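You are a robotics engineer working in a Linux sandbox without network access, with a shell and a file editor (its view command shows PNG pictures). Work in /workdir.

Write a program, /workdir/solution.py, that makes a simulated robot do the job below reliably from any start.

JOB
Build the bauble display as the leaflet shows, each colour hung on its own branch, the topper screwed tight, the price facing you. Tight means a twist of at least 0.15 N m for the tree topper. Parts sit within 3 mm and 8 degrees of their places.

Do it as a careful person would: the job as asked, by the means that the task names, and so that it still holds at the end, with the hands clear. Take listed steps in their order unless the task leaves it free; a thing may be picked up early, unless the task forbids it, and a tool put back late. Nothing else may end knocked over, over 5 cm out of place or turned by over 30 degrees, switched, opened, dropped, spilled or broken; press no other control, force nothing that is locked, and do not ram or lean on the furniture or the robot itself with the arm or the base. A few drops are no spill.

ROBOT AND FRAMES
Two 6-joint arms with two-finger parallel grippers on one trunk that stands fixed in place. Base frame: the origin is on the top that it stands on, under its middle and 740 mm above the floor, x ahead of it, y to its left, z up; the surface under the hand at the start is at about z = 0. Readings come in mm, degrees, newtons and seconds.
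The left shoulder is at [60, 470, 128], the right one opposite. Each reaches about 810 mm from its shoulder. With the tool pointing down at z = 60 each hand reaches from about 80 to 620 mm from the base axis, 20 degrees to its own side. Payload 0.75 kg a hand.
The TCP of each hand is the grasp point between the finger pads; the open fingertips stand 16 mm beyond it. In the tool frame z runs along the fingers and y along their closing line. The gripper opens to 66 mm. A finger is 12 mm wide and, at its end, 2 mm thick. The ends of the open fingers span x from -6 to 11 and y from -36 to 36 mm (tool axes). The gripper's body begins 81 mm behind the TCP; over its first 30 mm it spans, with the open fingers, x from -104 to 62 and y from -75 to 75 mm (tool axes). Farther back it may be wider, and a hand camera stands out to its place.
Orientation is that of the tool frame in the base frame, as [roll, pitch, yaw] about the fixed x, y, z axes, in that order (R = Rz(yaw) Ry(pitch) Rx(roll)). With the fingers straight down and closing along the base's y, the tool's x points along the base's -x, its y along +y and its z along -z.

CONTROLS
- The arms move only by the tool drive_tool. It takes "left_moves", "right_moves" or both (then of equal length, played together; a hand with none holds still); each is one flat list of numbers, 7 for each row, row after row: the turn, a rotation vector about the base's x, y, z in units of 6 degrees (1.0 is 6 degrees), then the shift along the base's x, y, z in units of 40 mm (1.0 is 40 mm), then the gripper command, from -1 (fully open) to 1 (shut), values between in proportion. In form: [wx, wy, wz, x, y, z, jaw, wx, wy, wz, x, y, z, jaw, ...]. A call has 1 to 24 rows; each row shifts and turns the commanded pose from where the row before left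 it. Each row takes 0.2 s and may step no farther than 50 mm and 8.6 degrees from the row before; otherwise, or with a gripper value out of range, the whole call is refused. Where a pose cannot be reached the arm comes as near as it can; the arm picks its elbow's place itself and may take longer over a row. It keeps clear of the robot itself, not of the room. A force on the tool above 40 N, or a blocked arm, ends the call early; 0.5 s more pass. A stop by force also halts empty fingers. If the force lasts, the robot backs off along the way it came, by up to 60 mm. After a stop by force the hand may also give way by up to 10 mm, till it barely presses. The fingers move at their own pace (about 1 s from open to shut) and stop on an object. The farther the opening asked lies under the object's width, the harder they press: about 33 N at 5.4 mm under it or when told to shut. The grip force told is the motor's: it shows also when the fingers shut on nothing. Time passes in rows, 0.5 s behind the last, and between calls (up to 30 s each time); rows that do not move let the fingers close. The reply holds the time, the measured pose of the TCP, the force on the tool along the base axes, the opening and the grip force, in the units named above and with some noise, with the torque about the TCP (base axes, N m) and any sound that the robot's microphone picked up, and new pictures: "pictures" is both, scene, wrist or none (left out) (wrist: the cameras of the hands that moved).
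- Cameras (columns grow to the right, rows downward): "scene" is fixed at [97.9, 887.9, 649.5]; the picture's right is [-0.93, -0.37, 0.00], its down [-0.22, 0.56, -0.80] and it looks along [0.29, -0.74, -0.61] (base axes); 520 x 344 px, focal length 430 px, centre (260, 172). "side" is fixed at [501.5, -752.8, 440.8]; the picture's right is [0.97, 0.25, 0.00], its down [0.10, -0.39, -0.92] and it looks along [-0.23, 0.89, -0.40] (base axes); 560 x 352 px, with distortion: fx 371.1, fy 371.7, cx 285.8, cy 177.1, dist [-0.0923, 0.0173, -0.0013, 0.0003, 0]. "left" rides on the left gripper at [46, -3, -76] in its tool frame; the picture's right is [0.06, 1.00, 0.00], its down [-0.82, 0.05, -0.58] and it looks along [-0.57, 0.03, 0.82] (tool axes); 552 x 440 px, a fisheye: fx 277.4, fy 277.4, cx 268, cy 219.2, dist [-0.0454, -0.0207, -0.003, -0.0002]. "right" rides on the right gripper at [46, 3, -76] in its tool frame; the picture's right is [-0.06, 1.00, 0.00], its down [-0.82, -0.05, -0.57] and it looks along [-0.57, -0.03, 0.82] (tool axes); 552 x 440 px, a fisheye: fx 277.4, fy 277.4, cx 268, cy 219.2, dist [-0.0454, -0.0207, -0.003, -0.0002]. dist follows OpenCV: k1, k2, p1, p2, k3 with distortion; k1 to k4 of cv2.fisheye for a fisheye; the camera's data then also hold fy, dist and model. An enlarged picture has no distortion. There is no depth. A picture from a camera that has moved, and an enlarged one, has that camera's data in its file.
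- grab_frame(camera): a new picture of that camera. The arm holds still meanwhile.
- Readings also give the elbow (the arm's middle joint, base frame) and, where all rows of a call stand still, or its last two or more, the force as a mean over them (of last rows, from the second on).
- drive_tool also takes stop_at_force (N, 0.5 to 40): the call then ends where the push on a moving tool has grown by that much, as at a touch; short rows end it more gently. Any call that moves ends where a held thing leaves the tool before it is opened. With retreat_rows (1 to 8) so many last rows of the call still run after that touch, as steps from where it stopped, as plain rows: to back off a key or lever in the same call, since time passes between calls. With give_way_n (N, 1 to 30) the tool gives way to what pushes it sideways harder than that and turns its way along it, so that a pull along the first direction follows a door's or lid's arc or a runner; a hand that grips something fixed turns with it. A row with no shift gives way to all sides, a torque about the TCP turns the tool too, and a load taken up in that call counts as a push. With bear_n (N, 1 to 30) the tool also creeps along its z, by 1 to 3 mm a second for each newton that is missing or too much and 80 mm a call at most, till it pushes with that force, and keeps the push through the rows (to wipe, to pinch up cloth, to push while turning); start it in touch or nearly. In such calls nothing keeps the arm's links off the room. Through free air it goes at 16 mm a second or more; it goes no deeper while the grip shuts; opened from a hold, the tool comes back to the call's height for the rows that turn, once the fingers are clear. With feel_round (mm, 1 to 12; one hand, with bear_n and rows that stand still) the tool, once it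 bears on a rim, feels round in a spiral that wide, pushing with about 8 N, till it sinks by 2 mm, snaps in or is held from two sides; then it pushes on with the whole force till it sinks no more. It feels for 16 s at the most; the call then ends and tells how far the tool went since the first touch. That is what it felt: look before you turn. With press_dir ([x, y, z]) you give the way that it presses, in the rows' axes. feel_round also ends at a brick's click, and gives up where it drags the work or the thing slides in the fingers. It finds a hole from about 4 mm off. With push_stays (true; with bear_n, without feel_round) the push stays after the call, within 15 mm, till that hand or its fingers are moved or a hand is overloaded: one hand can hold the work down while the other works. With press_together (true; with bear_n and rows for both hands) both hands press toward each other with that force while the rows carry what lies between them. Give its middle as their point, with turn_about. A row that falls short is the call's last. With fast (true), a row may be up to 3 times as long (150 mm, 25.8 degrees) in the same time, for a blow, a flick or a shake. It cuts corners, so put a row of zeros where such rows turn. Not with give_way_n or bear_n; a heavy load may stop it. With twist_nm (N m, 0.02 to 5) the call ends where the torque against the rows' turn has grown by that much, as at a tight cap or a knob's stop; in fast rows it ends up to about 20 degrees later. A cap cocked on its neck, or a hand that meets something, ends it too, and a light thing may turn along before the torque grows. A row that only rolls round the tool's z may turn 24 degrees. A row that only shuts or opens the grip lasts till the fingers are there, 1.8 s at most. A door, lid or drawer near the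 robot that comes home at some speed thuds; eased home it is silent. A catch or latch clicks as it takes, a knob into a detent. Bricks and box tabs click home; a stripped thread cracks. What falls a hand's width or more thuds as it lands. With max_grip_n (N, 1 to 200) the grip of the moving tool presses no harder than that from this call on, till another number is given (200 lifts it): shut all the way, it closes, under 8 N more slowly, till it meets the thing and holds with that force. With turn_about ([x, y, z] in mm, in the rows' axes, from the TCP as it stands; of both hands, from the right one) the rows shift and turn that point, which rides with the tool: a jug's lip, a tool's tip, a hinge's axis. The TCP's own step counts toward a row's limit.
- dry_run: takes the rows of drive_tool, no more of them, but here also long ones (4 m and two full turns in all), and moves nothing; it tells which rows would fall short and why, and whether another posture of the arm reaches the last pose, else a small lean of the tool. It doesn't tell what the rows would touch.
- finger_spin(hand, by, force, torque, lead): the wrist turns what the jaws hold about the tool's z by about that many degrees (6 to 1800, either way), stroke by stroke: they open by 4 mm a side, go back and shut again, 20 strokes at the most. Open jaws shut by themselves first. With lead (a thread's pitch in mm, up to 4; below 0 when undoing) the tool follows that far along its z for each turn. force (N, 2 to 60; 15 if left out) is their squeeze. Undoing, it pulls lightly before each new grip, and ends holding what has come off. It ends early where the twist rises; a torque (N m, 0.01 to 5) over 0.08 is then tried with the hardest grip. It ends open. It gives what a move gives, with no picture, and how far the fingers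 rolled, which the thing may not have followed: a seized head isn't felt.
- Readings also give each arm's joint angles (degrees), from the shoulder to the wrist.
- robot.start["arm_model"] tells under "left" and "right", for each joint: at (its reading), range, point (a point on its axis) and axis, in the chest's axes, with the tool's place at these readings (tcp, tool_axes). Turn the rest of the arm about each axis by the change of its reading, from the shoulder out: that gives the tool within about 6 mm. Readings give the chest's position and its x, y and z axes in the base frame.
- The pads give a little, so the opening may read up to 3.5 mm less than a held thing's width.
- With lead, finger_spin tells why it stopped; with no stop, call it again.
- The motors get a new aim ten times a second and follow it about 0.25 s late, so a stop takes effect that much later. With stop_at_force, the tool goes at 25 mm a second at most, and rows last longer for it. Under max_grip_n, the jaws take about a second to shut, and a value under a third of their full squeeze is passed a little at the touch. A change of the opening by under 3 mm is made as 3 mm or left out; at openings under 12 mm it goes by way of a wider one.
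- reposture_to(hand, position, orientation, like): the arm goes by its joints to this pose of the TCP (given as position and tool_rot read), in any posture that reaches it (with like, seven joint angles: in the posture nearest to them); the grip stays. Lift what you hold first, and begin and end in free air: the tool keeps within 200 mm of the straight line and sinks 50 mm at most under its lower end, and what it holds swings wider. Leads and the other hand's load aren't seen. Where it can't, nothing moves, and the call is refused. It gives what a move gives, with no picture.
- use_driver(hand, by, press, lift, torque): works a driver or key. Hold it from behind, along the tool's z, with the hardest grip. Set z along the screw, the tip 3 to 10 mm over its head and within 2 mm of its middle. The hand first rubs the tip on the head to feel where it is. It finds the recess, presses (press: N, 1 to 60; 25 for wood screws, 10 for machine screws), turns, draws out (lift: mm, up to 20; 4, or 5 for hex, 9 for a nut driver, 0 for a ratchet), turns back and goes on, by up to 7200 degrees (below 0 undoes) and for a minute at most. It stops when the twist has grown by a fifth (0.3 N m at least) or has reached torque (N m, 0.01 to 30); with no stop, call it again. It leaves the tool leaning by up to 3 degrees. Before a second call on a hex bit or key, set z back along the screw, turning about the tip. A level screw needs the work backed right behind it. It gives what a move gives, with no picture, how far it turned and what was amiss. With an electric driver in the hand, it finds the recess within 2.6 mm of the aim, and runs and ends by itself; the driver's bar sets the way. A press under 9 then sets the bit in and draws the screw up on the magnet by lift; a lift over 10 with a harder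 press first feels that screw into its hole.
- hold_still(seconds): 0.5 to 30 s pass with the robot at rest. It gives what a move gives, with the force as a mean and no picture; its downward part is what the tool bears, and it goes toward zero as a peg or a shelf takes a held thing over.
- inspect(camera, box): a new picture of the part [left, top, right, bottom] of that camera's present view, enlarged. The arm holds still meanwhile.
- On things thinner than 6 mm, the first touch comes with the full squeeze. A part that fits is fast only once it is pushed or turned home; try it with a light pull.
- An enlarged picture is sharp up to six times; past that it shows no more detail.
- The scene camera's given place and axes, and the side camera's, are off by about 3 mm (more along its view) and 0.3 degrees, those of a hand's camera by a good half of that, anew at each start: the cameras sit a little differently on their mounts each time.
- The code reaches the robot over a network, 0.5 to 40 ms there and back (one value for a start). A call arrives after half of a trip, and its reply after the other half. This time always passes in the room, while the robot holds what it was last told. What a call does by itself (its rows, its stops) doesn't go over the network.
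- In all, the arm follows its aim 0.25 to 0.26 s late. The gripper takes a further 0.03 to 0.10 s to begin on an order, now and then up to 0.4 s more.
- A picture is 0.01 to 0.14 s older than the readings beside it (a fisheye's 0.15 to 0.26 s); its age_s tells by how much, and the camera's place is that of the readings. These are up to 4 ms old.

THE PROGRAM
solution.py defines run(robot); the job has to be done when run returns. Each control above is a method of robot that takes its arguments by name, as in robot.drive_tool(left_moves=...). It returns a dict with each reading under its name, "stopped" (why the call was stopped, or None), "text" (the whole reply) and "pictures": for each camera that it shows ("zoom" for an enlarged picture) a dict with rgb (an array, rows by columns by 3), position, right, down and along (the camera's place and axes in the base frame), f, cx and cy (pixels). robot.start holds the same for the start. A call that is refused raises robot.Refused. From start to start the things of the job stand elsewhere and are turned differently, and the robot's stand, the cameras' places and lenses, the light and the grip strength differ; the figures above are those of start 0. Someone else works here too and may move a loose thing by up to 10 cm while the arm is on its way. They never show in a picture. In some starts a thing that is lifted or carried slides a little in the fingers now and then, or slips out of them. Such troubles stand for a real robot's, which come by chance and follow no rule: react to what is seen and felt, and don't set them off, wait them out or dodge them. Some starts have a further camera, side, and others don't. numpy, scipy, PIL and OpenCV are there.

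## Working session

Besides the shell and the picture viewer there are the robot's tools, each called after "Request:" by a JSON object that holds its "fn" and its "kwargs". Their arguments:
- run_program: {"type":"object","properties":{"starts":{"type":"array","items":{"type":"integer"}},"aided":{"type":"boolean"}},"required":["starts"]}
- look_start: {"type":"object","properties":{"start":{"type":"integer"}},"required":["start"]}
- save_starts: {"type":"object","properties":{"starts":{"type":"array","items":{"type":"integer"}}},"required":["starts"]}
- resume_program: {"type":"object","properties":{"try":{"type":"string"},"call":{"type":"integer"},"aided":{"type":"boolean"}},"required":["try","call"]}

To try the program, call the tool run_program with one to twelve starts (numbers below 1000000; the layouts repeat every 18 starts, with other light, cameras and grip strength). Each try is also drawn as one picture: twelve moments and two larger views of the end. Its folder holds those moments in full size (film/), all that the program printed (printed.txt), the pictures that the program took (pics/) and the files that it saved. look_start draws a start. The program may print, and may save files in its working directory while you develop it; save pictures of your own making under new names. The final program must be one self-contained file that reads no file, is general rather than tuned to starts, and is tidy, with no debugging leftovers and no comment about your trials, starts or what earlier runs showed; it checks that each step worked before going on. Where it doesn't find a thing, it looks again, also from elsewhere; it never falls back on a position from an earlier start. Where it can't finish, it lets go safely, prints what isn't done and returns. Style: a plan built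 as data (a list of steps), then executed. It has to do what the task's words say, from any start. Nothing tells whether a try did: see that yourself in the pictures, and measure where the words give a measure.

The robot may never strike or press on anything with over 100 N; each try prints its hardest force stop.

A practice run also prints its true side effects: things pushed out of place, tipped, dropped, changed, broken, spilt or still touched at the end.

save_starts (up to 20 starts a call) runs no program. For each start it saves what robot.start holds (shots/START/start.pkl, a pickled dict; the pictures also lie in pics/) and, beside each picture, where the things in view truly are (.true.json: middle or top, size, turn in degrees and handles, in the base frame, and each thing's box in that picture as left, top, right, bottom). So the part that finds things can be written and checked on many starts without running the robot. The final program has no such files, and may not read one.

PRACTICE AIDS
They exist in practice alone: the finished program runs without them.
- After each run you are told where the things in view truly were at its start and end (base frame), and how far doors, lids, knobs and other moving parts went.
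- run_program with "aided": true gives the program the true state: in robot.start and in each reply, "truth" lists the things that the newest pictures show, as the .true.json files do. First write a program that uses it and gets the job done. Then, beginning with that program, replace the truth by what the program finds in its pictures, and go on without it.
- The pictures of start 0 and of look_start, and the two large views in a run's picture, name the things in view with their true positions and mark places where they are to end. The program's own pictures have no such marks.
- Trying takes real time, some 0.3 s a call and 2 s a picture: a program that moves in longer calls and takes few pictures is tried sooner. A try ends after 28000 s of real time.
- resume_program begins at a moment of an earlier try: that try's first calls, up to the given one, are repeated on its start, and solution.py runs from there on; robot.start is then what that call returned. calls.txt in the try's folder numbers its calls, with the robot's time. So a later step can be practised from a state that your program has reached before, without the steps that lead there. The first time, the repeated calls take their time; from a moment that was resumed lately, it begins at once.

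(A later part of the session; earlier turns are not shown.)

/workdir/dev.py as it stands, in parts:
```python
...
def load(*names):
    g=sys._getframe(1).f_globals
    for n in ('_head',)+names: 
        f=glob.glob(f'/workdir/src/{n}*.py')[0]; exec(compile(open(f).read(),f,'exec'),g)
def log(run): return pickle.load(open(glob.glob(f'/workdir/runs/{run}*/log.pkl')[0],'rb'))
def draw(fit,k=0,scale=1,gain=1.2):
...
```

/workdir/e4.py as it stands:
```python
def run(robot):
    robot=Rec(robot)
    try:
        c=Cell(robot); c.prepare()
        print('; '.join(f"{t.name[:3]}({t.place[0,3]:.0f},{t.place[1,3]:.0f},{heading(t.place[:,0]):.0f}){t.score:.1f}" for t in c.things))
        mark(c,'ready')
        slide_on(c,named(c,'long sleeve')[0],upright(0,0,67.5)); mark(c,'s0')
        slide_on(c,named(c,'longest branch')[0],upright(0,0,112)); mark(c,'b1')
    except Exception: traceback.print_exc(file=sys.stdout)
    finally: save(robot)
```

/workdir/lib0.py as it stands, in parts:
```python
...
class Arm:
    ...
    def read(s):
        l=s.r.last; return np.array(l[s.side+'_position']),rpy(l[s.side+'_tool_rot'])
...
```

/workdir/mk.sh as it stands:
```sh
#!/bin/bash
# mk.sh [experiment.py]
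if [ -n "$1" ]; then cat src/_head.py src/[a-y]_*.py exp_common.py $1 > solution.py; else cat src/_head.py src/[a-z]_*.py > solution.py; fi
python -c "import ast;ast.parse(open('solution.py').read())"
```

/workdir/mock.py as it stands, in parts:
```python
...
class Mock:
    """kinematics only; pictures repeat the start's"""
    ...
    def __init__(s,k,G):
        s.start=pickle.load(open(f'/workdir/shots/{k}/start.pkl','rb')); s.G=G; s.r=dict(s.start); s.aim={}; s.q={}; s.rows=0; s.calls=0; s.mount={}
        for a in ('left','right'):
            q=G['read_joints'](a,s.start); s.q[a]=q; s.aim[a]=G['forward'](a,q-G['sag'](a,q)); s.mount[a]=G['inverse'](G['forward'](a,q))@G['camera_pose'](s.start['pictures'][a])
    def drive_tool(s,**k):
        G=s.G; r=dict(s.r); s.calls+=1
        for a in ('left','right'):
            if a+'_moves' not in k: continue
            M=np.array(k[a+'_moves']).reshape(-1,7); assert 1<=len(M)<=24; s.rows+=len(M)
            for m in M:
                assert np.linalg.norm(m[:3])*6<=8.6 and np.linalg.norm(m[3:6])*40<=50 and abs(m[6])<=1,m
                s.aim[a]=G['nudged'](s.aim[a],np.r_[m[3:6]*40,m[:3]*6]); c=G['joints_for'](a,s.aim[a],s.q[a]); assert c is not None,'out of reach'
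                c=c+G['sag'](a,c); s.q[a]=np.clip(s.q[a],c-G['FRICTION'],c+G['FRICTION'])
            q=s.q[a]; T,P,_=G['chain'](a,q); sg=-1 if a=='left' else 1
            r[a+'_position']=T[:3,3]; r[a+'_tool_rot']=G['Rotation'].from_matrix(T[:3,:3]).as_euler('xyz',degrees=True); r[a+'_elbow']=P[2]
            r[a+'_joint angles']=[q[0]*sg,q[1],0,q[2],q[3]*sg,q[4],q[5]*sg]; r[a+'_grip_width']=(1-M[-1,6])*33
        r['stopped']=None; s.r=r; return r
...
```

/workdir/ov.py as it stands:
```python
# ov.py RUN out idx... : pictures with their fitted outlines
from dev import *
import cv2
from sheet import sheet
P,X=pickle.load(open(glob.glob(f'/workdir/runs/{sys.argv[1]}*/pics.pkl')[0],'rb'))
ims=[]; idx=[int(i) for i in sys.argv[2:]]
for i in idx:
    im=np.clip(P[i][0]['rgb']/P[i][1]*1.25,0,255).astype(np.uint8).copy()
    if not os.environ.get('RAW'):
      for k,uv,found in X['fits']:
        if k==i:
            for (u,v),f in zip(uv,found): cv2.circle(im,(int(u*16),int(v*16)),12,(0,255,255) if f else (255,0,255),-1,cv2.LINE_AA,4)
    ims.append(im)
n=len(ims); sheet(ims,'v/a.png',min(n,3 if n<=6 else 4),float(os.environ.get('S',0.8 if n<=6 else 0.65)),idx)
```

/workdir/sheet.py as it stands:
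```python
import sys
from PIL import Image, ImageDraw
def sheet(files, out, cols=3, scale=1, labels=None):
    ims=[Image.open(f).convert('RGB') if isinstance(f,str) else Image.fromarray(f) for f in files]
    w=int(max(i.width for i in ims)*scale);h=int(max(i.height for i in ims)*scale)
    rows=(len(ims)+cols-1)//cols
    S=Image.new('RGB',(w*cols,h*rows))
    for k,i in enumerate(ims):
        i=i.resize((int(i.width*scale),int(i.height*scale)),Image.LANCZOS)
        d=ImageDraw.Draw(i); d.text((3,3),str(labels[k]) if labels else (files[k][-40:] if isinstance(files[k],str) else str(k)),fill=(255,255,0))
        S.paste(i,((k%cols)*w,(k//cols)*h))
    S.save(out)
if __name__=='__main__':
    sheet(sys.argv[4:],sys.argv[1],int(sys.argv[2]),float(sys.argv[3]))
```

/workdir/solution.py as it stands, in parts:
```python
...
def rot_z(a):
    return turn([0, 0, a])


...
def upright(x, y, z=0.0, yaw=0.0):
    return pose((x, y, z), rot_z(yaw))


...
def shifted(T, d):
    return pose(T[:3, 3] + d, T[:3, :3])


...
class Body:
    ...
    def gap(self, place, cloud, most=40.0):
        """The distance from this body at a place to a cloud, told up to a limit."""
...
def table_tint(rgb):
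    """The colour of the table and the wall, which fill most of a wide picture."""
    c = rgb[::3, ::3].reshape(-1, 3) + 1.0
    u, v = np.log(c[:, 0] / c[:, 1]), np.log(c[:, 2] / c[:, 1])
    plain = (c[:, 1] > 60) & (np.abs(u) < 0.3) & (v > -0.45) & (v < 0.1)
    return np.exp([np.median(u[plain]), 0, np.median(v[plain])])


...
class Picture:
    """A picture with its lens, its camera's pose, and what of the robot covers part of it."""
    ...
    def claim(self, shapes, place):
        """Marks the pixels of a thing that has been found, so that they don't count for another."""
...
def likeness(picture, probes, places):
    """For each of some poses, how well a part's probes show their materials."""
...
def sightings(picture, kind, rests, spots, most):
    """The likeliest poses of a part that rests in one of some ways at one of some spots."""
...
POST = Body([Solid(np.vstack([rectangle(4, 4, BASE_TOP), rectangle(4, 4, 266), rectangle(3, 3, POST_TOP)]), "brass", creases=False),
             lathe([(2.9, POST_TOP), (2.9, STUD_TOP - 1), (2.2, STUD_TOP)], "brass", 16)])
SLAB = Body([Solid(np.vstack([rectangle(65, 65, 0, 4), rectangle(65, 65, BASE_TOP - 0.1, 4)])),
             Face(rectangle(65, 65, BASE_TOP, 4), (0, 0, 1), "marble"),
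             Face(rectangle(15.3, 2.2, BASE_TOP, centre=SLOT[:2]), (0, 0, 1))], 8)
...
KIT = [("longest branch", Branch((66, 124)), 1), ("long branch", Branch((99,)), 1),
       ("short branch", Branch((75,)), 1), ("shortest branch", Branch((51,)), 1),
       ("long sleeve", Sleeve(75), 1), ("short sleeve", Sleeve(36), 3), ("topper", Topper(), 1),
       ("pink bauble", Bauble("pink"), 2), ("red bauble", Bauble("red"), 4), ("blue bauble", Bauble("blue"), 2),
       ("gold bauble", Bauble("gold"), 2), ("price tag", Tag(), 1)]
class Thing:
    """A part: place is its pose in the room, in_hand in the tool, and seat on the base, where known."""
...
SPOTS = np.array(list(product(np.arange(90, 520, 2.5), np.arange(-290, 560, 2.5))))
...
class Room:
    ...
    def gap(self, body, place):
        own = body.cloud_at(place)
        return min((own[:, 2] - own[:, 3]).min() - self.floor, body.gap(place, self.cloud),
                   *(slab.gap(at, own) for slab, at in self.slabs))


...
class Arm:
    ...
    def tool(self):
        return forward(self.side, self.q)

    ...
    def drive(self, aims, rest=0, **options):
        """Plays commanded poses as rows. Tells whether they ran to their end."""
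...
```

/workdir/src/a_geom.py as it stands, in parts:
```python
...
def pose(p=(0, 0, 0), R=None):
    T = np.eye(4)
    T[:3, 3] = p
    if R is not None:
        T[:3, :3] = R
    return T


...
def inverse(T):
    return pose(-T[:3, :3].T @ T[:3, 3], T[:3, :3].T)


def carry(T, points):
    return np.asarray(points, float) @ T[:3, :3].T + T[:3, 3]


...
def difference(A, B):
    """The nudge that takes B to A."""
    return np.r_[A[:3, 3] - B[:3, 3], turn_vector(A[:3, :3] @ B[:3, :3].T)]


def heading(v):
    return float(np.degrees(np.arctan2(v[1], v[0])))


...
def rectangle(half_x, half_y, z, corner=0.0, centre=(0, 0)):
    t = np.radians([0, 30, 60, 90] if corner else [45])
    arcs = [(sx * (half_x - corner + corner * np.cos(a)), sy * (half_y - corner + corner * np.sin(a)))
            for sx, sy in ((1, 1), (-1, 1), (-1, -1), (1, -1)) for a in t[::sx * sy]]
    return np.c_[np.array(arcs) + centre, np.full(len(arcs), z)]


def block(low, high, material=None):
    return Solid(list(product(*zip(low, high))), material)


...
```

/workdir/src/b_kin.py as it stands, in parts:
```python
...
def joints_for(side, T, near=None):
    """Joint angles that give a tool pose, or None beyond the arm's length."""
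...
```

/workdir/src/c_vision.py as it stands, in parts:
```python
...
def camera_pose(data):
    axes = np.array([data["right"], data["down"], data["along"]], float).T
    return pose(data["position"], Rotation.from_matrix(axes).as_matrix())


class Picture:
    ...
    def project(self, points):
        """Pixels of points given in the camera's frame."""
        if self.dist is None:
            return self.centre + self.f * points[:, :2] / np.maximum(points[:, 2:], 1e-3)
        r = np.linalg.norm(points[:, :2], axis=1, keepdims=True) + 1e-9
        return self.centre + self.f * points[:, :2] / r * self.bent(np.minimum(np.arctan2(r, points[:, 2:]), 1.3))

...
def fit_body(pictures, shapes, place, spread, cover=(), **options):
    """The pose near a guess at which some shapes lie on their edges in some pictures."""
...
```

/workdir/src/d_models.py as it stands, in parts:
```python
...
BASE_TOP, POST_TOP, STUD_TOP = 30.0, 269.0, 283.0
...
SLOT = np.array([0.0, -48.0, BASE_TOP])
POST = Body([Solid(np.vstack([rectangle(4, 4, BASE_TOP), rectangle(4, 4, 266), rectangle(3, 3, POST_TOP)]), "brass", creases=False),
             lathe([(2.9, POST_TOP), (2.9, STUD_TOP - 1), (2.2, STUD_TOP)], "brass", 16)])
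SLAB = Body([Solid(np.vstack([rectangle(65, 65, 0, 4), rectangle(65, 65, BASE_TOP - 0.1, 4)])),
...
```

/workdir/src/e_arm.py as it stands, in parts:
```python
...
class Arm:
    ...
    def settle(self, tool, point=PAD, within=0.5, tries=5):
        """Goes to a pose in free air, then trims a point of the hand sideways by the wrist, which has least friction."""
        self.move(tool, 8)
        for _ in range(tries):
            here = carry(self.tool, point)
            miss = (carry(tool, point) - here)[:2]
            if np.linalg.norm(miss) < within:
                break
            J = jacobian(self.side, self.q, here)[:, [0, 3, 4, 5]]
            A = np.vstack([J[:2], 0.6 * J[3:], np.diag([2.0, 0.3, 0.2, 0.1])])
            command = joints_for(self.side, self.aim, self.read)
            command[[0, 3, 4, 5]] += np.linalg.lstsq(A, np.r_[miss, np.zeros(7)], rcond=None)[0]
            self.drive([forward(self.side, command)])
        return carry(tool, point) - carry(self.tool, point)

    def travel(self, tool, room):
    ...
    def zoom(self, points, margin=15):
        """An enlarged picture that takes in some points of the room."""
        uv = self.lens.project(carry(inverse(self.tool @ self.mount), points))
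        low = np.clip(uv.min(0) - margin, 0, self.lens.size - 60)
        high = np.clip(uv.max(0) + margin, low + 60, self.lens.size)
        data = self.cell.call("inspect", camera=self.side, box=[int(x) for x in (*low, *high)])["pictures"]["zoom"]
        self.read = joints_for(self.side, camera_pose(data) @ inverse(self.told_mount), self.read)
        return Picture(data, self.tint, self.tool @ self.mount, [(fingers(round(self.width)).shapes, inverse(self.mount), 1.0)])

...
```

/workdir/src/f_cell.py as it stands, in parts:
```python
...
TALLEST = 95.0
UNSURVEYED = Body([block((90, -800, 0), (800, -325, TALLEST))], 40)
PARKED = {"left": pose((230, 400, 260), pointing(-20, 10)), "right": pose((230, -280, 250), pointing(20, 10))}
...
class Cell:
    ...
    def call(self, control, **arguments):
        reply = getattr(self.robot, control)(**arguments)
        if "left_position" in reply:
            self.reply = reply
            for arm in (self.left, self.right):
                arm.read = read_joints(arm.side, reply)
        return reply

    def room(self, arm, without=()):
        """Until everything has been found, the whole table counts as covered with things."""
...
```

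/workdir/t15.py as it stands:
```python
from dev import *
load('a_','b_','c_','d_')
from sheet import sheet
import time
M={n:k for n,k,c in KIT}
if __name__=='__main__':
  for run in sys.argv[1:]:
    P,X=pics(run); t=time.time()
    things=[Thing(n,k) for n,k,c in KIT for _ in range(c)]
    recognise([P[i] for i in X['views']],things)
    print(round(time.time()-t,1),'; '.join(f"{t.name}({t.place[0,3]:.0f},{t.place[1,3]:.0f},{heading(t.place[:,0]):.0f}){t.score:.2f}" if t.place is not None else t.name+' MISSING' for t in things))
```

```bash
cd /workdir && sed -i 's/block((90, -800, 0), (800, -325, TALLEST))/block((200, -800, 0), (800, -325, TALLEST))/' src/f_cell.py && cat > lay.py <<'E'
from dev import *
load('a_','b_','c_','d_')
import json
out={}
for k in range(18):
    S=pickle.load(open(f'shots/{k}/start.pkl','rb')); tr={}
    for f in glob.glob(f'shots/{k}/pics/*.true.json'):
        for t in json.load(open(f))['things']: tr[(t['name'],tuple(t['centre']))]=t
    tr=list(tr.values()); things=[Thing(n,kk) for n,kk,c in KIT for _ in range(c)]
    b=[t for t in tr if t['name']=='marble base'][0]; base=upright(*b['centre'][:2],0,b['yaw'])
    for t in tr:
        for x in things:
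            if x.name==t['name'] and x.place is None: x.place=upright(*t['centre'][:2],x.kind.standing[0][2,3],t['yaw']); break
    B=[t for t in tr if t['name']=='hooked bauble']; R=rot_z(B[0]['yaw']+90)[:2,:2]; P=np.array([t['centre'][:2] for t in B])@R; lo=P.min(0)
    cells=[(i,j) for i in range(3) for j in range(3)]+[(3,2)]; rng=np.random.default_rng(k); rng.shuffle(cells)
    for x,c in zip([x for x in things if 'bauble' in x.name],cells): x.place=upright(*(R@(lo+60*np.array(c))),27,B[0]['yaw']+180)
    things[-1].place=upright(*(R@(lo+[186,17])),0,B[0]['yaw'])
    pics=[Picture(d,table_tint(d['rgb'])) for d in S['pictures'].values()]
    for p in pics: p.claim(SLAB.shapes+POST.shapes,base)
    miss=[]
    for x in things:
        if x.place is None:
            for y in things:
                if y.place is not None: [p.claim(y.body.shapes,y.place) for p in pics]
            c=[(likeness(p,x.kind.probes,T[None])[0],T) for p in pics for T in sightings(p,x.kind,x.kind.standing,SPOTS[(SPOTS[:,1]<300)&(SPOTS[:,1]>-270)],2)]
            if c: x.place=max(c,key=lambda a:a[0])[1]; miss.append(f'{x.name}{x.place[:2,3].round()}')
            else: x.place=shifted(x.kind.standing[0],[370,-40,0] if 'branch' in x.name else [240,40,0]); miss.append(x.name+'?')
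    print(k,len(B),B[0]['yaw'],(R@lo).round(),np.ptp(P,axis=0).round(),*miss)
    out[k]=(base,[x.place for x in things])
pickle.dump(out,open('layouts.pkl','wb'))
E
python lay.py
cat > dry.py <<'E'
# dry.py [layouts]: kinematic run of solution.py with perfect perception
import time,json,sys,pickle,traceback,os
from mock import Mock
LAY=pickle.load(open('layouts.pkl','rb'))
def go(k):
    G={}; exec(compile(open('solution.py').read(),'solution.py','exec'),G); np=G['np']; G['save']=lambda *x:0
    class F: support=[1,1]; information=np.eye(6); x=0; counts=[99]
    base,places=LAY[k]; m=Mock(k,G); C=G['Cell']; A=G['Arm']; out=[]; cells=[]
    C.base_in=lambda s,p:base; G['fit_body']=lambda p,sh,pl,*a,**o:(pl,F); A.calibrate_mount=lambda s:F; A.zoom=lambda s,*a,**k:type('P',(),dict(cover=[],camera=s.tool@s.mount,f=500))()
    C.cover=lambda *a,**k:[]; C.calibrate=lambda *a:0
    if not os.environ.get('FULL'): C.survey=lambda *a:[]
    def rec(pics,things,**k):
        for t,p in zip(things,places):
            if t.place is None and t.in_hand is None: t.place,t.score=p,1
    G['recognise']=rec; G['note']=lambda *a:out.append(a) if a[0]=='dry' else 0; G['mark']=lambda *a:0
    cl=A.close
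    def close(s,f):
        cl(s,f); tip=G['carry'](s.tool,G['PAD']); ts=[t for t in s.cell.things if t.place is not None]
        t=s.held or min(ts,key=lambda t:t.body.gap(t.place,np.r_[tip,0][None])); m.span[s.side]=t.kind.span-1; s.drive([],1)
    A.close=close
    G['print']=lambda *a,**k:out.append(a); G['traceback']=type('T',(),dict(print_exc=staticmethod(lambda file=None:out.append((traceback.format_exc()[-int(os.environ.get('TB',300)):],))))); t=time.time()
    try: G['run'](m)
    except Exception: out.append((traceback.format_exc()[-600:],))
    return f"{k} calls {m.calls} rows {m.rows} {time.time()-t:.0f}s "+' | '.join(' '.join(str(x) for x in a if x!='dry') for a in out if not str(a[0]).startswith('lon('))
if __name__=='__main__':
    from multiprocessing import Pool
    for r in Pool(2).imap(go,list(map(int,sys.argv[1:])) or range(18)): print(r,flush=True)
E
sed -i "s/s.rows=0; s.calls=0;/s.rows=0; s.calls=0; s.span=dict(left=0,right=0);/; s/r\[a+'_grip_width'\]=(1-M\[-1,6\])\*33/r[a+'_grip_width']=max((1-M[-1,6])*33,s.span[a] if M[-1,6]>.99 else 0)/" mock.py
./mk.sh e4.py; export OMP_NUM_THREADS=1 OPENBLAS_NUM_THREADS=1; time python dry.py
```

```text
0 8 -98.0 [239. 367.] [180. 121.] shortest branch[378. -35.] topper[375.  38.]
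1 8 -93.0 [233. 343.] [180. 121.] shortest branch[258. -28.] topper[185. 138.]
2 8 -88.0 [296. 362.] [180. 121.] shortest branch[348. -52.] topper[260.   2.]
3 8 -91.0 [288. 331.] [180. 120.] shortest branch[222.  10.] topper[175. 115.]
4 8 -88.0 [230. 336.] [181. 120.] shortest branch[318. -58.] topper[278.   5.]
5 8 -89.0 [256. 335.] [180. 121.] shortest branch[375. -50.] topper[310.   8.]
6 8 -95.0 [235. 365.] [180. 121.] shortest branch[368. -40.] topper[250.   0.]
7 8 -91.0 [265. 348.] [180. 120.] shortest branch[398. -40.] topper[212.  92.]
8 8 -93.0 [209. 349.] [180. 121.] shortest branch[305. -12.] topper[188. 135.]
9 8 -94.0 [269. 346.] [180. 121.] shortest branch[318. -30.] topper[208.  50.]
10 8 -89.0 [270. 363.] [180. 121.] shortest branch[368. -15.] topper[178. 118.]
11 8 -91.0 [228. 371.] [181. 121.] shortest branch[290.   0.] topper[292.  50.]
12 8 -97.0 [261. 358.] [180. 121.] shortest branch[312.  -8.] topper[190.  95.]
13 8 -94.0 [301. 352.] [180. 122.] shortest branch[445. -42.] topper[245. 100.]
14 8 -87.0 [265. 351.] [180. 121.] shortest branch[398. -55.] topper[225.  58.]
15 8 -86.0 [240. 340.] [181. 121.] shortest branch[318. -40.] topper[270.  12.]
16 8 -97.0 [213. 367.] [180. 121.] shortest branch[250. -48.] topper[252.  60.]
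17 8 -81.0 [248. 337.] [180. 121.] shortest branch[368. -32.] topper[185.  82.]
0 calls 70 rows 459 3s 
1 calls 33 rows 203 1s ^^^^^^^^^^^^^^^^^^^^^^^^
  File "solution.py", line 1450, in slide_on
    bring_near(cell, thing)
    ~~~~~~~~~~^^^^^^^^^^^^^
  File "solution.py", line 1384, in bring_near
    raise Trouble("there is no room to hand over the " + thing.name)
Trouble: there is no room to hand over the longest branch

2 calls 65 rows 401 3s 
3 calls 68 rows 460 5s 
4 calls 66 rows 463 4s 
5 calls 30 rows 191 1s ^^^^^^^^^^^^^^^^^^^^^^^^^^^^^^^^^^
  File "solution.py", line 1450, in slide_on
    bring_near(cell, thing)
    ~~~~~~~~~~^^^^^^^^^^^^^
  File "solution.py", line 1375, in bring_near
    raise Trouble("there is no room to take the " + thing.name)
Trouble: there is no room to take the longest branch

6 calls 29 rows 192 2s ^^^^^^^^^^^^^^^^^^^^^^^^^^^^^^^^^^
  File "solution.py", line 1450, in slide_on
    bring_near(cell, thing)
    ~~~~~~~~~~^^^^^^^^^^^^^
  File "solution.py", line 1375, in bring_near
    raise Trouble("there is no room to take the " + thing.name)
Trouble: there is no room to take the longest branch

7 calls 65 rows 397 4s 
8 calls 28 rows 183 2s ^^^^^^^^^^^^^^^^^^^^^^^^^^^^^^^^^^
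  File "solution.py", line 1450, in slide_on
    bring_near(cell, thing)
    ~~~~~~~~~~^^^^^^^^^^^^^
  File "solution.py", line 1375, in bring_near
    raise Trouble("there is no room to take the " + thing.name)
Trouble: there is no room to take the longest branch

9 calls 28 rows 209 2s ^^^^^^^^^^^^^^^^^^^^^^^^^^^^^^^^^^
  File "solution.py", line 1450, in slide_on
    bring_near(cell, thing)
    ~~~~~~~~~~^^^^^^^^^^^^^
  File "solution.py", line 1375, in bring_near
    raise Trouble("there is no room to take the " + thing.name)
Trouble: there is no room to take the longest branch

10 calls 69 rows 399 4s 
11 calls 64 rows 417 3s 
12 calls 64 rows 405 4s 
13 calls 65 rows 388 3s 
14 calls 30 rows 193 2s ^^^^^^^^^^^^^^^^^^^^^^^^^^^^^^^^^^
  File "solution.py", line 1450, in slide_on
    bring_near(cell, thing)
    ~~~~~~~~~~^^^^^^^^^^^^^
  File "solution.py", line 1375, in bring_near
    raise Trouble("there is no room to take the " + thing.name)
Trouble: there is no room to take the longest branch

15 calls 37 rows 216 3s ^^^^^^^^^^^^^^^^^^^^^^^^
  File "solution.py", line 1450, in slide_on
    bring_near(cell, thing)
    ~~~~~~~~~~^^^^^^^^^^^^^
  File "solution.py", line 1384, in bring_near
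    raise Trouble("there is no room to hand over the " + thing.name)
Trouble: there is no room to hand over the longest branch

16 calls 69 rows 483 6s 
17 calls 31 rows 243 3s ^^^^^^^^^^^^^^^^^^^^^^^^^^^^^^^^^^
  File "solution.py", line 1450, in slide_on
    bring_near(cell, thing)
    ~~~~~~~~~~^^^^^^^^^^^^^
  File "solution.py", line 1375, in bring_near
    raise Trouble("there is no room to take the " + thing.name)
Trouble: there is no room to take the longest branch

real	0m29.270s
user	0m55.705s
sys	0m0.218s
```

```bash
cd /workdir && sed -i "s/for x in a if x!='dry')/for x in a if str(x)!='dry')/" dry.py; export OMP_NUM_THREADS=1 OPENBLAS_NUM_THREADS=1; time python dry.py 2>&1| grep -v '^$' | cut -c1-200
```

```text
0 calls 67 rows 400 4s [ 140. -230.] 75 21
1 calls 61 rows 381 4s [ 140. -230.] 75 21
2 calls 64 rows 404 4s [ 140. -230.] 75 21
3 calls 69 rows 444 6s [ 165. -230.] -90 22
4 calls 64 rows 426 4s [ 140. -230.] 75 21
5 calls 67 rows 457 4s [140.  95.] -45 23
6 calls 67 rows 465 5s [140. 120.] -45 15
7 calls 65 rows 396 5s [ 140. -230.] 75 21
8 calls 66 rows 455 5s [ 240. -155.] 105 12
9 calls 64 rows 415 5s [ 140. -230.] 75 21
10 calls 67 rows 401 5s [ 140. -230.] 75 21
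11 calls 65 rows 421 4s [ 140. -230.] 75 21
12 calls 65 rows 411 5s [ 140. -230.] 75 21
13 calls 66 rows 397 4s [ 140. -230.] 75 21
14 calls 64 rows 395 5s [ 140. -180.] 75 19
15 calls 64 rows 393 5s [ 140. -180.] 75 20
16 calls 66 rows 456 5s [ 165. -230.] 90 22
17 calls 67 rows 450 6s [ 140. -205.] 75 14
real	0m43.721s
user	1m25.834s
sys	0m0.190s
```

Request:
{"fn": "run_program", "kwargs": {"starts": [0]}}

```text
start 0: the program ran to its end; ended at 92 s after 64 calls; force stops 0; side effects: dtree sleeve is still touched; picture: runs/014_start0/film.png
truly, at the start (base frame, mm): marble base middle [373.0, 154.0, 141.0], turned -82.0 degrees; long sleeve middle [444.0, -2.0, 38.0], turned -101.0 degrees; longest branch middle [346.0, -242.0, 7.0], turned 13.0 degrees; hooked bauble middle [256.0, 486.0, 47.0], turned -98.0 degrees; hooked bauble middle [307.0, 418.0, 47.0], turned -98.0 degrees; hooked bauble middle [299.0, 359.0, 47.0], turned -98.0 degrees; hooked bauble middle [434.0, 462.0, 47.0], turned -98.0 degrees; short sleeve middle [158.0, 228.0, 18.0], turned -79.0 degrees; long branch middle [376.0, -155.0, 7.0], turned -4.0 degrees; hooked bauble middle [240.0, 367.0, 47.0], turned -98.0 degrees; hooked bauble middle [375.0, 470.0, 47.0], turned -98.0 degrees; short sleeve middle [355.0, 278.0, 18.0], turned -93.0 degrees; short branch middle [357.0, -102.0, 7.0], turned -1.0 degrees; hooked bauble middle [315.0, 478.0, 47.0], turned -98.0 degrees; hooked bauble middle [359.0, 351.0, 47.0], turned -98.0 degrees; short sleeve middle [401.0, 270.0, 18.0], turned -54.0 degrees
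truly, at the end (base frame, mm): marble base middle [373.0, 154.0, 141.0], turned -82.0 degrees; long sleeve middle [373.0, 136.0, 332.0], turned -91.0 degrees; longest branch middle [346.0, -242.0, 7.0], turned 13.0 degrees; hooked bauble middle [256.0, 486.0, 47.0], turned -98.0 degrees; hooked bauble middle [307.0, 418.0, 47.0], turned -98.0 degrees; hooked bauble middle [299.0, 359.0, 47.0], turned -98.0 degrees; hooked bauble middle [434.0, 462.0, 47.0], turned -98.0 degrees; short sleeve middle [158.0, 228.0, 18.0], turned -79.0 degrees; long branch middle [376.0, -155.0, 7.0], turned -4.0 degrees; hooked bauble middle [240.0, 367.0, 47.0], turned -98.0 degrees; hooked bauble middle [375.0, 470.0, 47.0], turned -98.0 degrees; short sleeve middle [355.0, 278.0, 18.0], turned -93.0 degrees; short branch middle [357.0, -102.0, 7.0], turned -1.0 degrees; hooked bauble middle [315.0, 478.0, 47.0], turned -98.0 degrees; hooked bauble middle [359.0, 351.0, 47.0], turned -98.0 degrees; short sleeve middle [401.0, 270.0, 18.0], turned -54.0 degrees
lon(337,-256,12)0.9; lon(374,-166,175)1.0; sho(356,-112,-2)1.0; sho(367,-54,-2)1.1; lon(443,-14,-3)1.1; sho(363,272,-1)1.1; sho(409,263,-1)1.1; sho(161,226,0)0.6; top(368,18,-2)1.0; pin(376,403,81)1.7; pin(259,423,81)1.4; red(307,355,80)1.6; red(318,413,81)1.5; red(268,483,80)1.1; red(443,453,89)0.8; blu(366,346,81)1.3; blu(328,472,82)0.9; gol(386,462,80)1.8; gol(247,361,81)1.3; pri(438,359,-99)1.2
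== mark ready 48
52 match long sleeve pic23 sup 0.82/262 [0.2 4.1 -0.1 0.2 -0.1 -1.9]
54 match long sleeve pic24 sup 0.81/264 [1.6 0.9 -0.5 0.1 0.1 0.3]
57 take long sleeve [-0.3 -0.4 -3.7] 20.1
59 match long sleeve pic25 sup 0.88/210 [-1.7 -1.6 2.2 -1.0 0.1 0.8]
62 match long sleeve pic26 sup 0.91/206 [-0.1 0.1 -0.4 0.0 -0.1 -0.1]
64 match long sleeve pic27 sup 0.92/207 [-0.0 0.0 0.0 -0.0 0.0 0.0]
64 post pic26,27 sup 0.13/62,0.40/62 [5.3 0.5 -5.5 0.1 -0.0 -0.0]
Traceback (most recent call last):
  File "solution.py", line 1530, in run
    slide_on(c,named(c,'long sleeve')[0],upright(0,0,67.5)); mark(c,'s0')
    ~~~~~~~~^^^^^^^^^^^^^^^^^^^^^^^^^^^^^^^^^^^^^^^^^^^^^^^
  File "solution.py", line 1456, in slide_on
    base = onto_stud(cell, thing, yaw, 10)
  File "solution.py", line 1434, in onto_stud
    base = sight_post(cell, thing, yaw)
  File "solution.py", line 1426, in sight_post
    raise Trouble("the post is not where it was")
<run_path>.Trouble: the post is not where it was
```

```bash
cd /workdir && S=0.75 python ov.py 014 23 24 25 26 27
```

```text
(no output)
```

View /workdir/v/a.png

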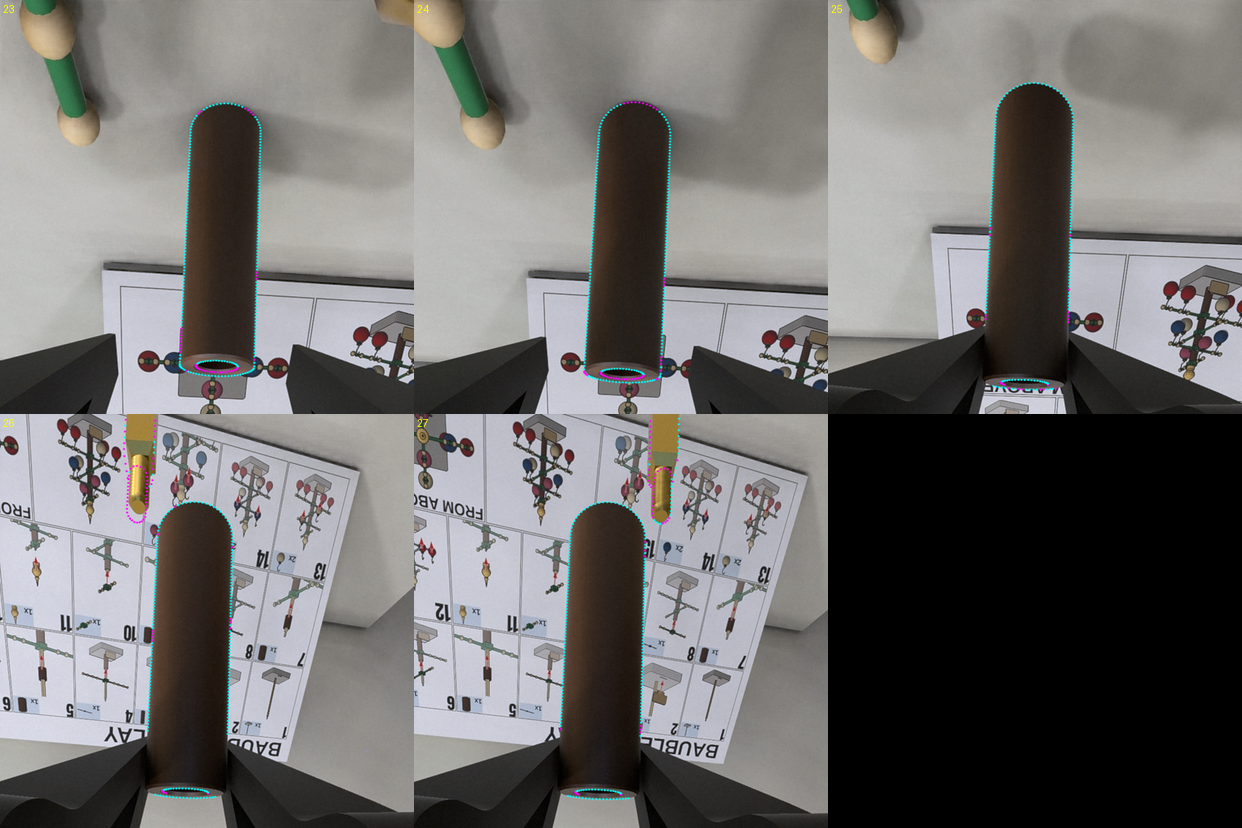

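```bash
cd /workdir && cat > t19.py <<'E'
from t15 import *
P,X=pics('014'); S=pickle.load(open('runs/014_start0/states.pkl','rb'))[0]['ready']; base=S['base']
print(base[:3,3],heading(base[:,0]))
top=pose((0,0,269))
B = np.block([[np.eye(3), np.radians(np.cross(np.eye(3), -top[:3, 3]).T)], [np.zeros((3, 3)), np.eye(3)]]) * [4, 4, 2, 0.4, 0.4, 0.5]
ims=[]
for kw in (dict(reaches=(2,)),dict(reaches=(20,14,10,6,4,2.5,2))):
    b,f=fit_body([P[26],P[27]],POST.shapes,base,B@B.T,**kw); print(difference(b@top,base@top),f.support)
    ims+=[draw(f,0,3)[:480,400:760],draw(f,1,3)[:480,800:1160]]
sheet(ims,'v/a.png',4)
E
python t19.py
```

```text
[375.15 146.15   0.  ] -83.62590953566833
[ 0.88  0.02 -1.1   0.01 -0.03 -0.  ] [np.float64(0.03333333333333333), np.float64(0.14754098360655737)]
[ 5.43  0.53 -5.65  0.13 -0.02 -0.01] [np.float64(0.1935483870967742), np.float64(0.3709677419354839)]
```

View /workdir/v/a.png

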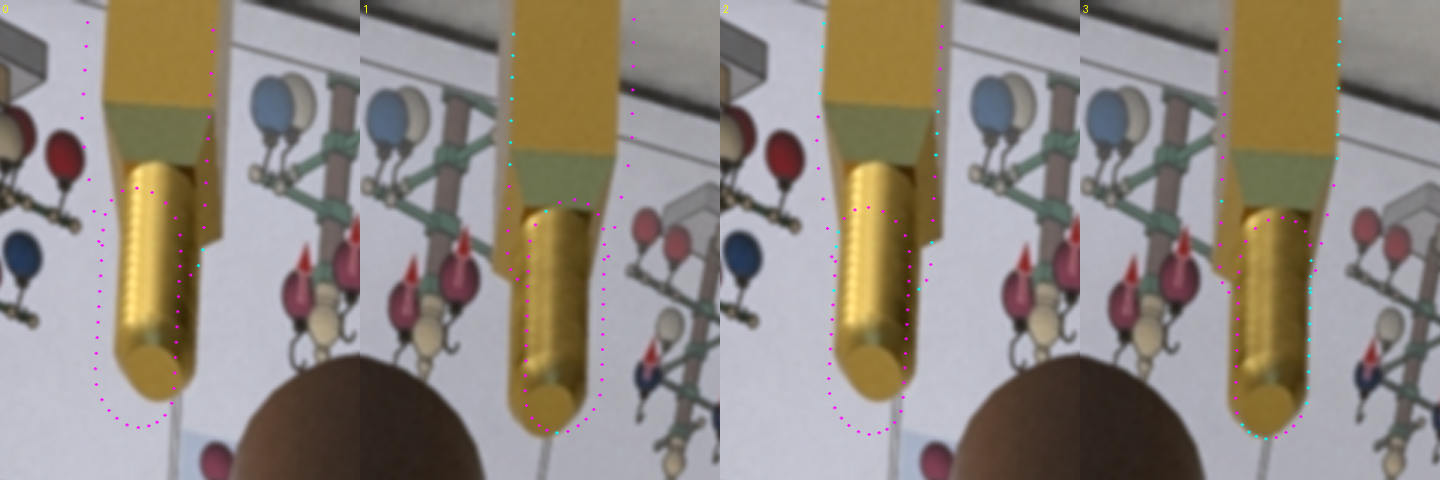

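```bash
cd /workdir && cat > t20.py <<'E'
from t15 import *
P,X=pics('014'); L=log('014'); S=pickle.load(open('runs/014_start0/states.pkl','rb'))[0]['ready']; A=S['arms']['left']
for i in range(50,65):
    n,k,r=L[i]
    if n=='drive_tool': print(i,len(k['left_moves'])//7,r['clock'],r['left_position'],r['left_tool_rot'],np.array(k['left_moves'][-7:-1])*[6,6,6,40,40,40])
    else:
        d=[p for p in P.raw if p[4] and p[4][4]==i][0][0]; T=camera_pose(d)@inverse(A['told_mount']); print(i,n,{a:b for a,b in r.items() if a!='text'},d.get('age_s'),T[:3,3],Rotation.from_matrix(T[:3,:3]).as_euler('xyz',degrees=True),round(d['f']))
print(L[62][2]['text'][:400])
E
python t20.py; sed -n 58,66p runs/014_start0/calls.txt | cut -c1-150
```

```text
50 17 78.1 [384.7, -10.6, 130.6] [176.5, 38.5, 179.7] [-0.26 -0.38 -0.07  1.29 -4.15 -4.87]
51 4 79.5 [421.3, 17.7, 85.1] [177.5, 45.1, -178.4] [-0.12 -0.54 -0.06  3.04  2.87 -4.13]
52 inspect {'stopped': None, '2.05 times; it has an f, cx and cy of its own': ''} 0.2 [421.38  17.65  85.24] [ 177.42   45.09 -178.39] 569
53 4 80.9 [445.8, 22.8, 75.5] [178.7, 45.7, -179.3] [-0.15 -0.14 -0.49  6.15  1.27 -3.17]
54 inspect {'stopped': None, '1.71 times; it has an f, cx and cy of its own': ''} 0.206 [446.1   22.68  75.52] [ 178.6    45.66 -179.29] 474
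55 3 82.1 [458.6, 23.7, 66.2] [179.1, 45.8, -178.7] [ 0.09  0.04  0.05  4.11  0.18 -4.22]
56 1 83.4 [459.9, 22.4, 66.7] [178.9, 45.9, -179.3] [0. 0. 0. 0. 0. 0.]
57 2 84.3 [459.9, 22.3, 66.7] [178.9, 45.9, -179.3] [0. 0. 0. 0. 0. 0.]
58 4 85.7 [456.8, 22.5, 95.2] [177.6, 45.1, 179.4] [ 0.08  0.21 -0.05 -0.99  0.32  8.65]
59 inspect {'stopped': None, '1.57 times; it has an f, cx and cy of its own': ''} 0.218 [456.94  22.31  95.52] [177.53  45.01 179.41] 436
60 12 89.0 [397.0, 157.8, 402.4] [171.1, 41.5, -178.3] [-0.02  0.3  -0.05 -2.99  3.95  4.33]
61 5 90.6 [376.4, 185.1, 352.3] [177.1, 43.9, -173.3] [-0.4  -0.1   0.03 -2.29  2.64 -5.24]
62 inspect {'stopped': None, '1.52 times; it has an f, cx and cy of its own': ''} 0.192 [376.23 185.23 352.39] [ 177.01   43.83 -173.34] 422
63 4 92.0 [379.8, 150.6, 356.3] [177.8, 44.1, -173.0] [-0.1  -0.07 -0.05  1.02 -8.76  0.63]
64 inspect {'stopped': None, '1.53 times; it has an f, cx and cy of its own': ''} 0.189 [379.87 150.33 356.32] [ 177.68   44.02 -173.04] 423
1.52 times; it has an f, cx and cy of its own
58 85.7 s drive_tool
59 85.7 s inspect
60 89.0 s drive_tool
61 90.6 s drive_tool
62 90.6 s inspect
63 92.0 s drive_tool
64 92.0 s inspect
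```

```bash
cd /workdir && python - <<'E'
s=open('src/e_arm.py').read()
s=s.replace('''        uv = self.lens.project(carry(inverse(self.tool @ self.mount), points))
''','''        self.cell.call("hold_still", seconds=0.7)
        uv = self.lens.project(carry(inverse(self.tool @ self.mount), points))
''').replace('"""An enlarged picture that takes in some points of the room."""','"""An enlarged picture that takes in some points of the room, once the arm has come to rest."""')
s=s.replace('''            miss = (carry(tool, point) - here)[:2]
            if np.linalg.norm(miss) < within:
                break
''','''            miss = carry(tool, point) - here
            rise = miss[2] * (abs(miss[2]) > 1.2)
            if np.linalg.norm(miss[:2]) < within and not rise:
                break
''').replace("command = joints_for(self.side, self.aim, self.read)","command = joints_for(self.side, shifted(self.aim, [0, 0, rise]), self.read)").replace("np.r_[miss, np.zeros(7)]","np.r_[miss[:2], np.zeros(7)]")
s=s.replace("        return carry(tool, point) - carry(self.tool, point)\n","        return np.r_[carry(tool, point) - carry(self.tool, point), difference(tool, self.tool)[3:]]\n")
open('src/e_arm.py','w').write(s)
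s=open('src/d_models.py').read()
s=s.replace("rectangle(4, 4, 266), rectangle(3, 3, POST_TOP)","rectangle(4, 4, 265), rectangle(2.9, 2.9, POST_TOP)").replace("(2.9, STUD_TOP - 1), (2.2, STUD_TOP)","(2.9, STUD_TOP - 1.5), (2.0, STUD_TOP)")
open('src/d_models.py','w').write(s)
s=open('src/g_hands.py').read()
s=s.replace("range(140, 460, 25) for y in range(-230, 320, 25)","range(170, 460, 25) for y in range(-200, 320, 25)")
open('src/g_hands.py','w').write(s)
E
./mk.sh e4.py
```

```text
(no output)
```

Request:
{"fn": "run_program", "kwargs": {"starts": [0]}}

```text
start 0: the program ran to its end; ended at 297 s after 241 calls; force stops 0; side effects: none; picture: runs/015_start0/film.png
truly, at the start (base frame, mm): marble base middle [373.0, 154.0, 141.0], turned -82.0 degrees; long sleeve middle [444.0, -2.0, 38.0], turned -101.0 degrees; longest branch middle [346.0, -242.0, 7.0], turned 13.0 degrees; hooked bauble middle [256.0, 486.0, 47.0], turned -98.0 degrees; hooked bauble middle [307.0, 418.0, 47.0], turned -98.0 degrees; hooked bauble middle [299.0, 359.0, 47.0], turned -98.0 degrees; hooked bauble middle [434.0, 462.0, 47.0], turned -98.0 degrees; short sleeve middle [158.0, 228.0, 18.0], turned -79.0 degrees; long branch middle [376.0, -155.0, 7.0], turned -4.0 degrees; hooked bauble middle [240.0, 367.0, 47.0], turned -98.0 degrees; hooked bauble middle [375.0, 470.0, 47.0], turned -98.0 degrees; short sleeve middle [355.0, 278.0, 18.0], turned -93.0 degrees; short branch middle [357.0, -102.0, 7.0], turned -1.0 degrees; hooked bauble middle [315.0, 478.0, 47.0], turned -98.0 degrees; hooked bauble middle [359.0, 351.0, 47.0], turned -98.0 degrees; short sleeve middle [401.0, 270.0, 18.0], turned -54.0 degrees
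truly, at the end (base frame, mm): marble base middle [373.0, 154.0, 141.0], turned -82.0 degrees; long sleeve middle [372.0, 154.0, 68.0], turned -97.0 degrees; longest branch middle [223.0, 136.0, 7.0], turned -91.0 degrees; hooked bauble middle [256.0, 486.0, 47.0], turned -98.0 degrees; hooked bauble middle [307.0, 418.0, 47.0], turned -98.0 degrees; hooked bauble middle [299.0, 359.0, 47.0], turned -98.0 degrees; hooked bauble middle [434.0, 462.0, 47.0], turned -98.0 degrees; short sleeve middle [158.0, 228.0, 18.0], turned -79.0 degrees; long branch middle [376.0, -155.0, 7.0], turned -4.0 degrees; hooked bauble middle [240.0, 367.0, 47.0], turned -98.0 degrees; hooked bauble middle [375.0, 470.0, 47.0], turned -98.0 degrees; short sleeve middle [355.0, 278.0, 18.0], turned -93.0 degrees; short branch middle [357.0, -102.0, 7.0], turned -1.0 degrees; hooked bauble middle [315.0, 478.0, 47.0], turned -98.0 degrees; hooked bauble middle [359.0, 351.0, 47.0], turned -98.0 degrees; short sleeve middle [401.0, 270.0, 18.0], turned -54.0 degrees
anch [-0.1 -0.5 1.1 -0.2 -0.0 -0.0] 23.5
169 match longest branch pic39 sup 0.31/367 [-0.4 -1.4 1.2 0.0 -0.2 -0.0]
169 match longest branch pic39 sup 0.28/373 [-0.6 -0.1 0.4 -0.6 0.1 0.1]
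173 match longest branch pic40 sup 0.47/467 [1.4 -0.4 -0.1 0.1 -0.0 0.0]
176 match longest branch pic41 sup 0.49/468 [-0.1 -0.1 0.1 0.1 -0.1 0.1]
179 match longest branch pic42 sup 0.56/458 [-0.0 0.0 0.1 -0.2 0.1 -0.0]
184 take longest branch [0.2 -0.4 0.1 -0.2 -0.1 -0.3] 23.1
187 match longest branch pic43 sup 0.39/364 [0.0 -1.4 0.9 0.1 1.0 0.3]
187 match longest branch pic43 sup 0.30/372 [0.2 -0.0 -0.0 -0.6 0.3 0.3]
191 match longest branch pic44 sup 0.50/462 [3.1 2.9 0.1 0.0 0.1 -2.4]
194 match longest branch pic45 sup 0.49/462 [-0.0 0.3 -0.1 0.1 -0.0 -0.1]
197 match longest branch pic46 sup 0.55/459 [-0.1 0.1 -0.2 -0.2 0.0 -0.0]
201 take longest branch [-0.5 -0.4 0.5 -0.1 0.0 -0.1] 23.1
204 match longest branch pic47 sup 0.38/365 [0.4 -1.2 1.4 0.2 1.0 0.4]
204 match longest branch pic47 sup 0.37/365 [0.4 -1.2 1.4 0.2 1.0 0.4]
208 match longest branch pic48 sup 0.49/450 [-3.3 3.6 0.5 0.0 -0.0 0.5]
211 match longest branch pic49 sup 0.52/462 [-0.1 0.6 -0.1 0.1 0.0 -0.1]
214 match longest branch pic50 sup 0.52/461 [-0.2 0.0 -0.4 -0.1 -0.1 0.1]
217 take longest branch [0.3 -0.7 0.8 -0.2 -0.1 -0.0] 23.5
220 match longest branch pic51 sup 0.37/364 [0.4 -1.5 1.1 0.2 0.8 0.3]
220 match longest branch pic51 sup 0.37/364 [0.4 -1.5 1.1 0.2 0.8 0.3]
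224 match longest branch pic52 sup 0.49/470 [2.2 -0.2 0.1 0.1 -0.1 -0.0]
227 match longest branch pic53 sup 0.50/467 [-0.1 0.2 -0.1 0.0 0.0 0.1]
230 match longest branch pic54 sup 0.53/462 [-0.4 -0.0 0.0 -0.1 0.0 0.1]
234 take longest branch [0.7 0.2 0.7 -0.1 -0.1 0.0] 23.1
237 match longest branch pic55 sup 0.29/369 [-0.4 -0.1 0.2 -0.5 0.2 0.0]
237 match longest branch pic55 sup 0.29/369 [-0.4 -0.1 0.2 -0.5 0.2 0.0]
241 match longest branch pic56 sup 0.45/466 [1.6 -0.3 0.0 0.1 -0.0 -0.2]
Traceback (most recent call last):
  File "solution.py", line 1533, in run
    slide_on(c,named(c,'longest branch')[0],upright(0,0,112)); mark(c,'b1')
    ~~~~~~~~^^^^^^^^^^^^^^^^^^^^^^^^^^^^^^^^^^^^^^^^^^^^^^^^^
  File "solution.py", line 1455, in slide_on
    if not pick(cell, arm, thing, kind.grips()):
           ~~~~^^^^^^^^^^^^^^^^^^^^^^^^^^^^^^^^
  File "solution.py", line 1332, in pick
    raise Trouble("the %s hand does not get hold of the %s" % (arm.side, thing.name))
<run_path>.Trouble: the left hand does not get hold of the longest branch
```

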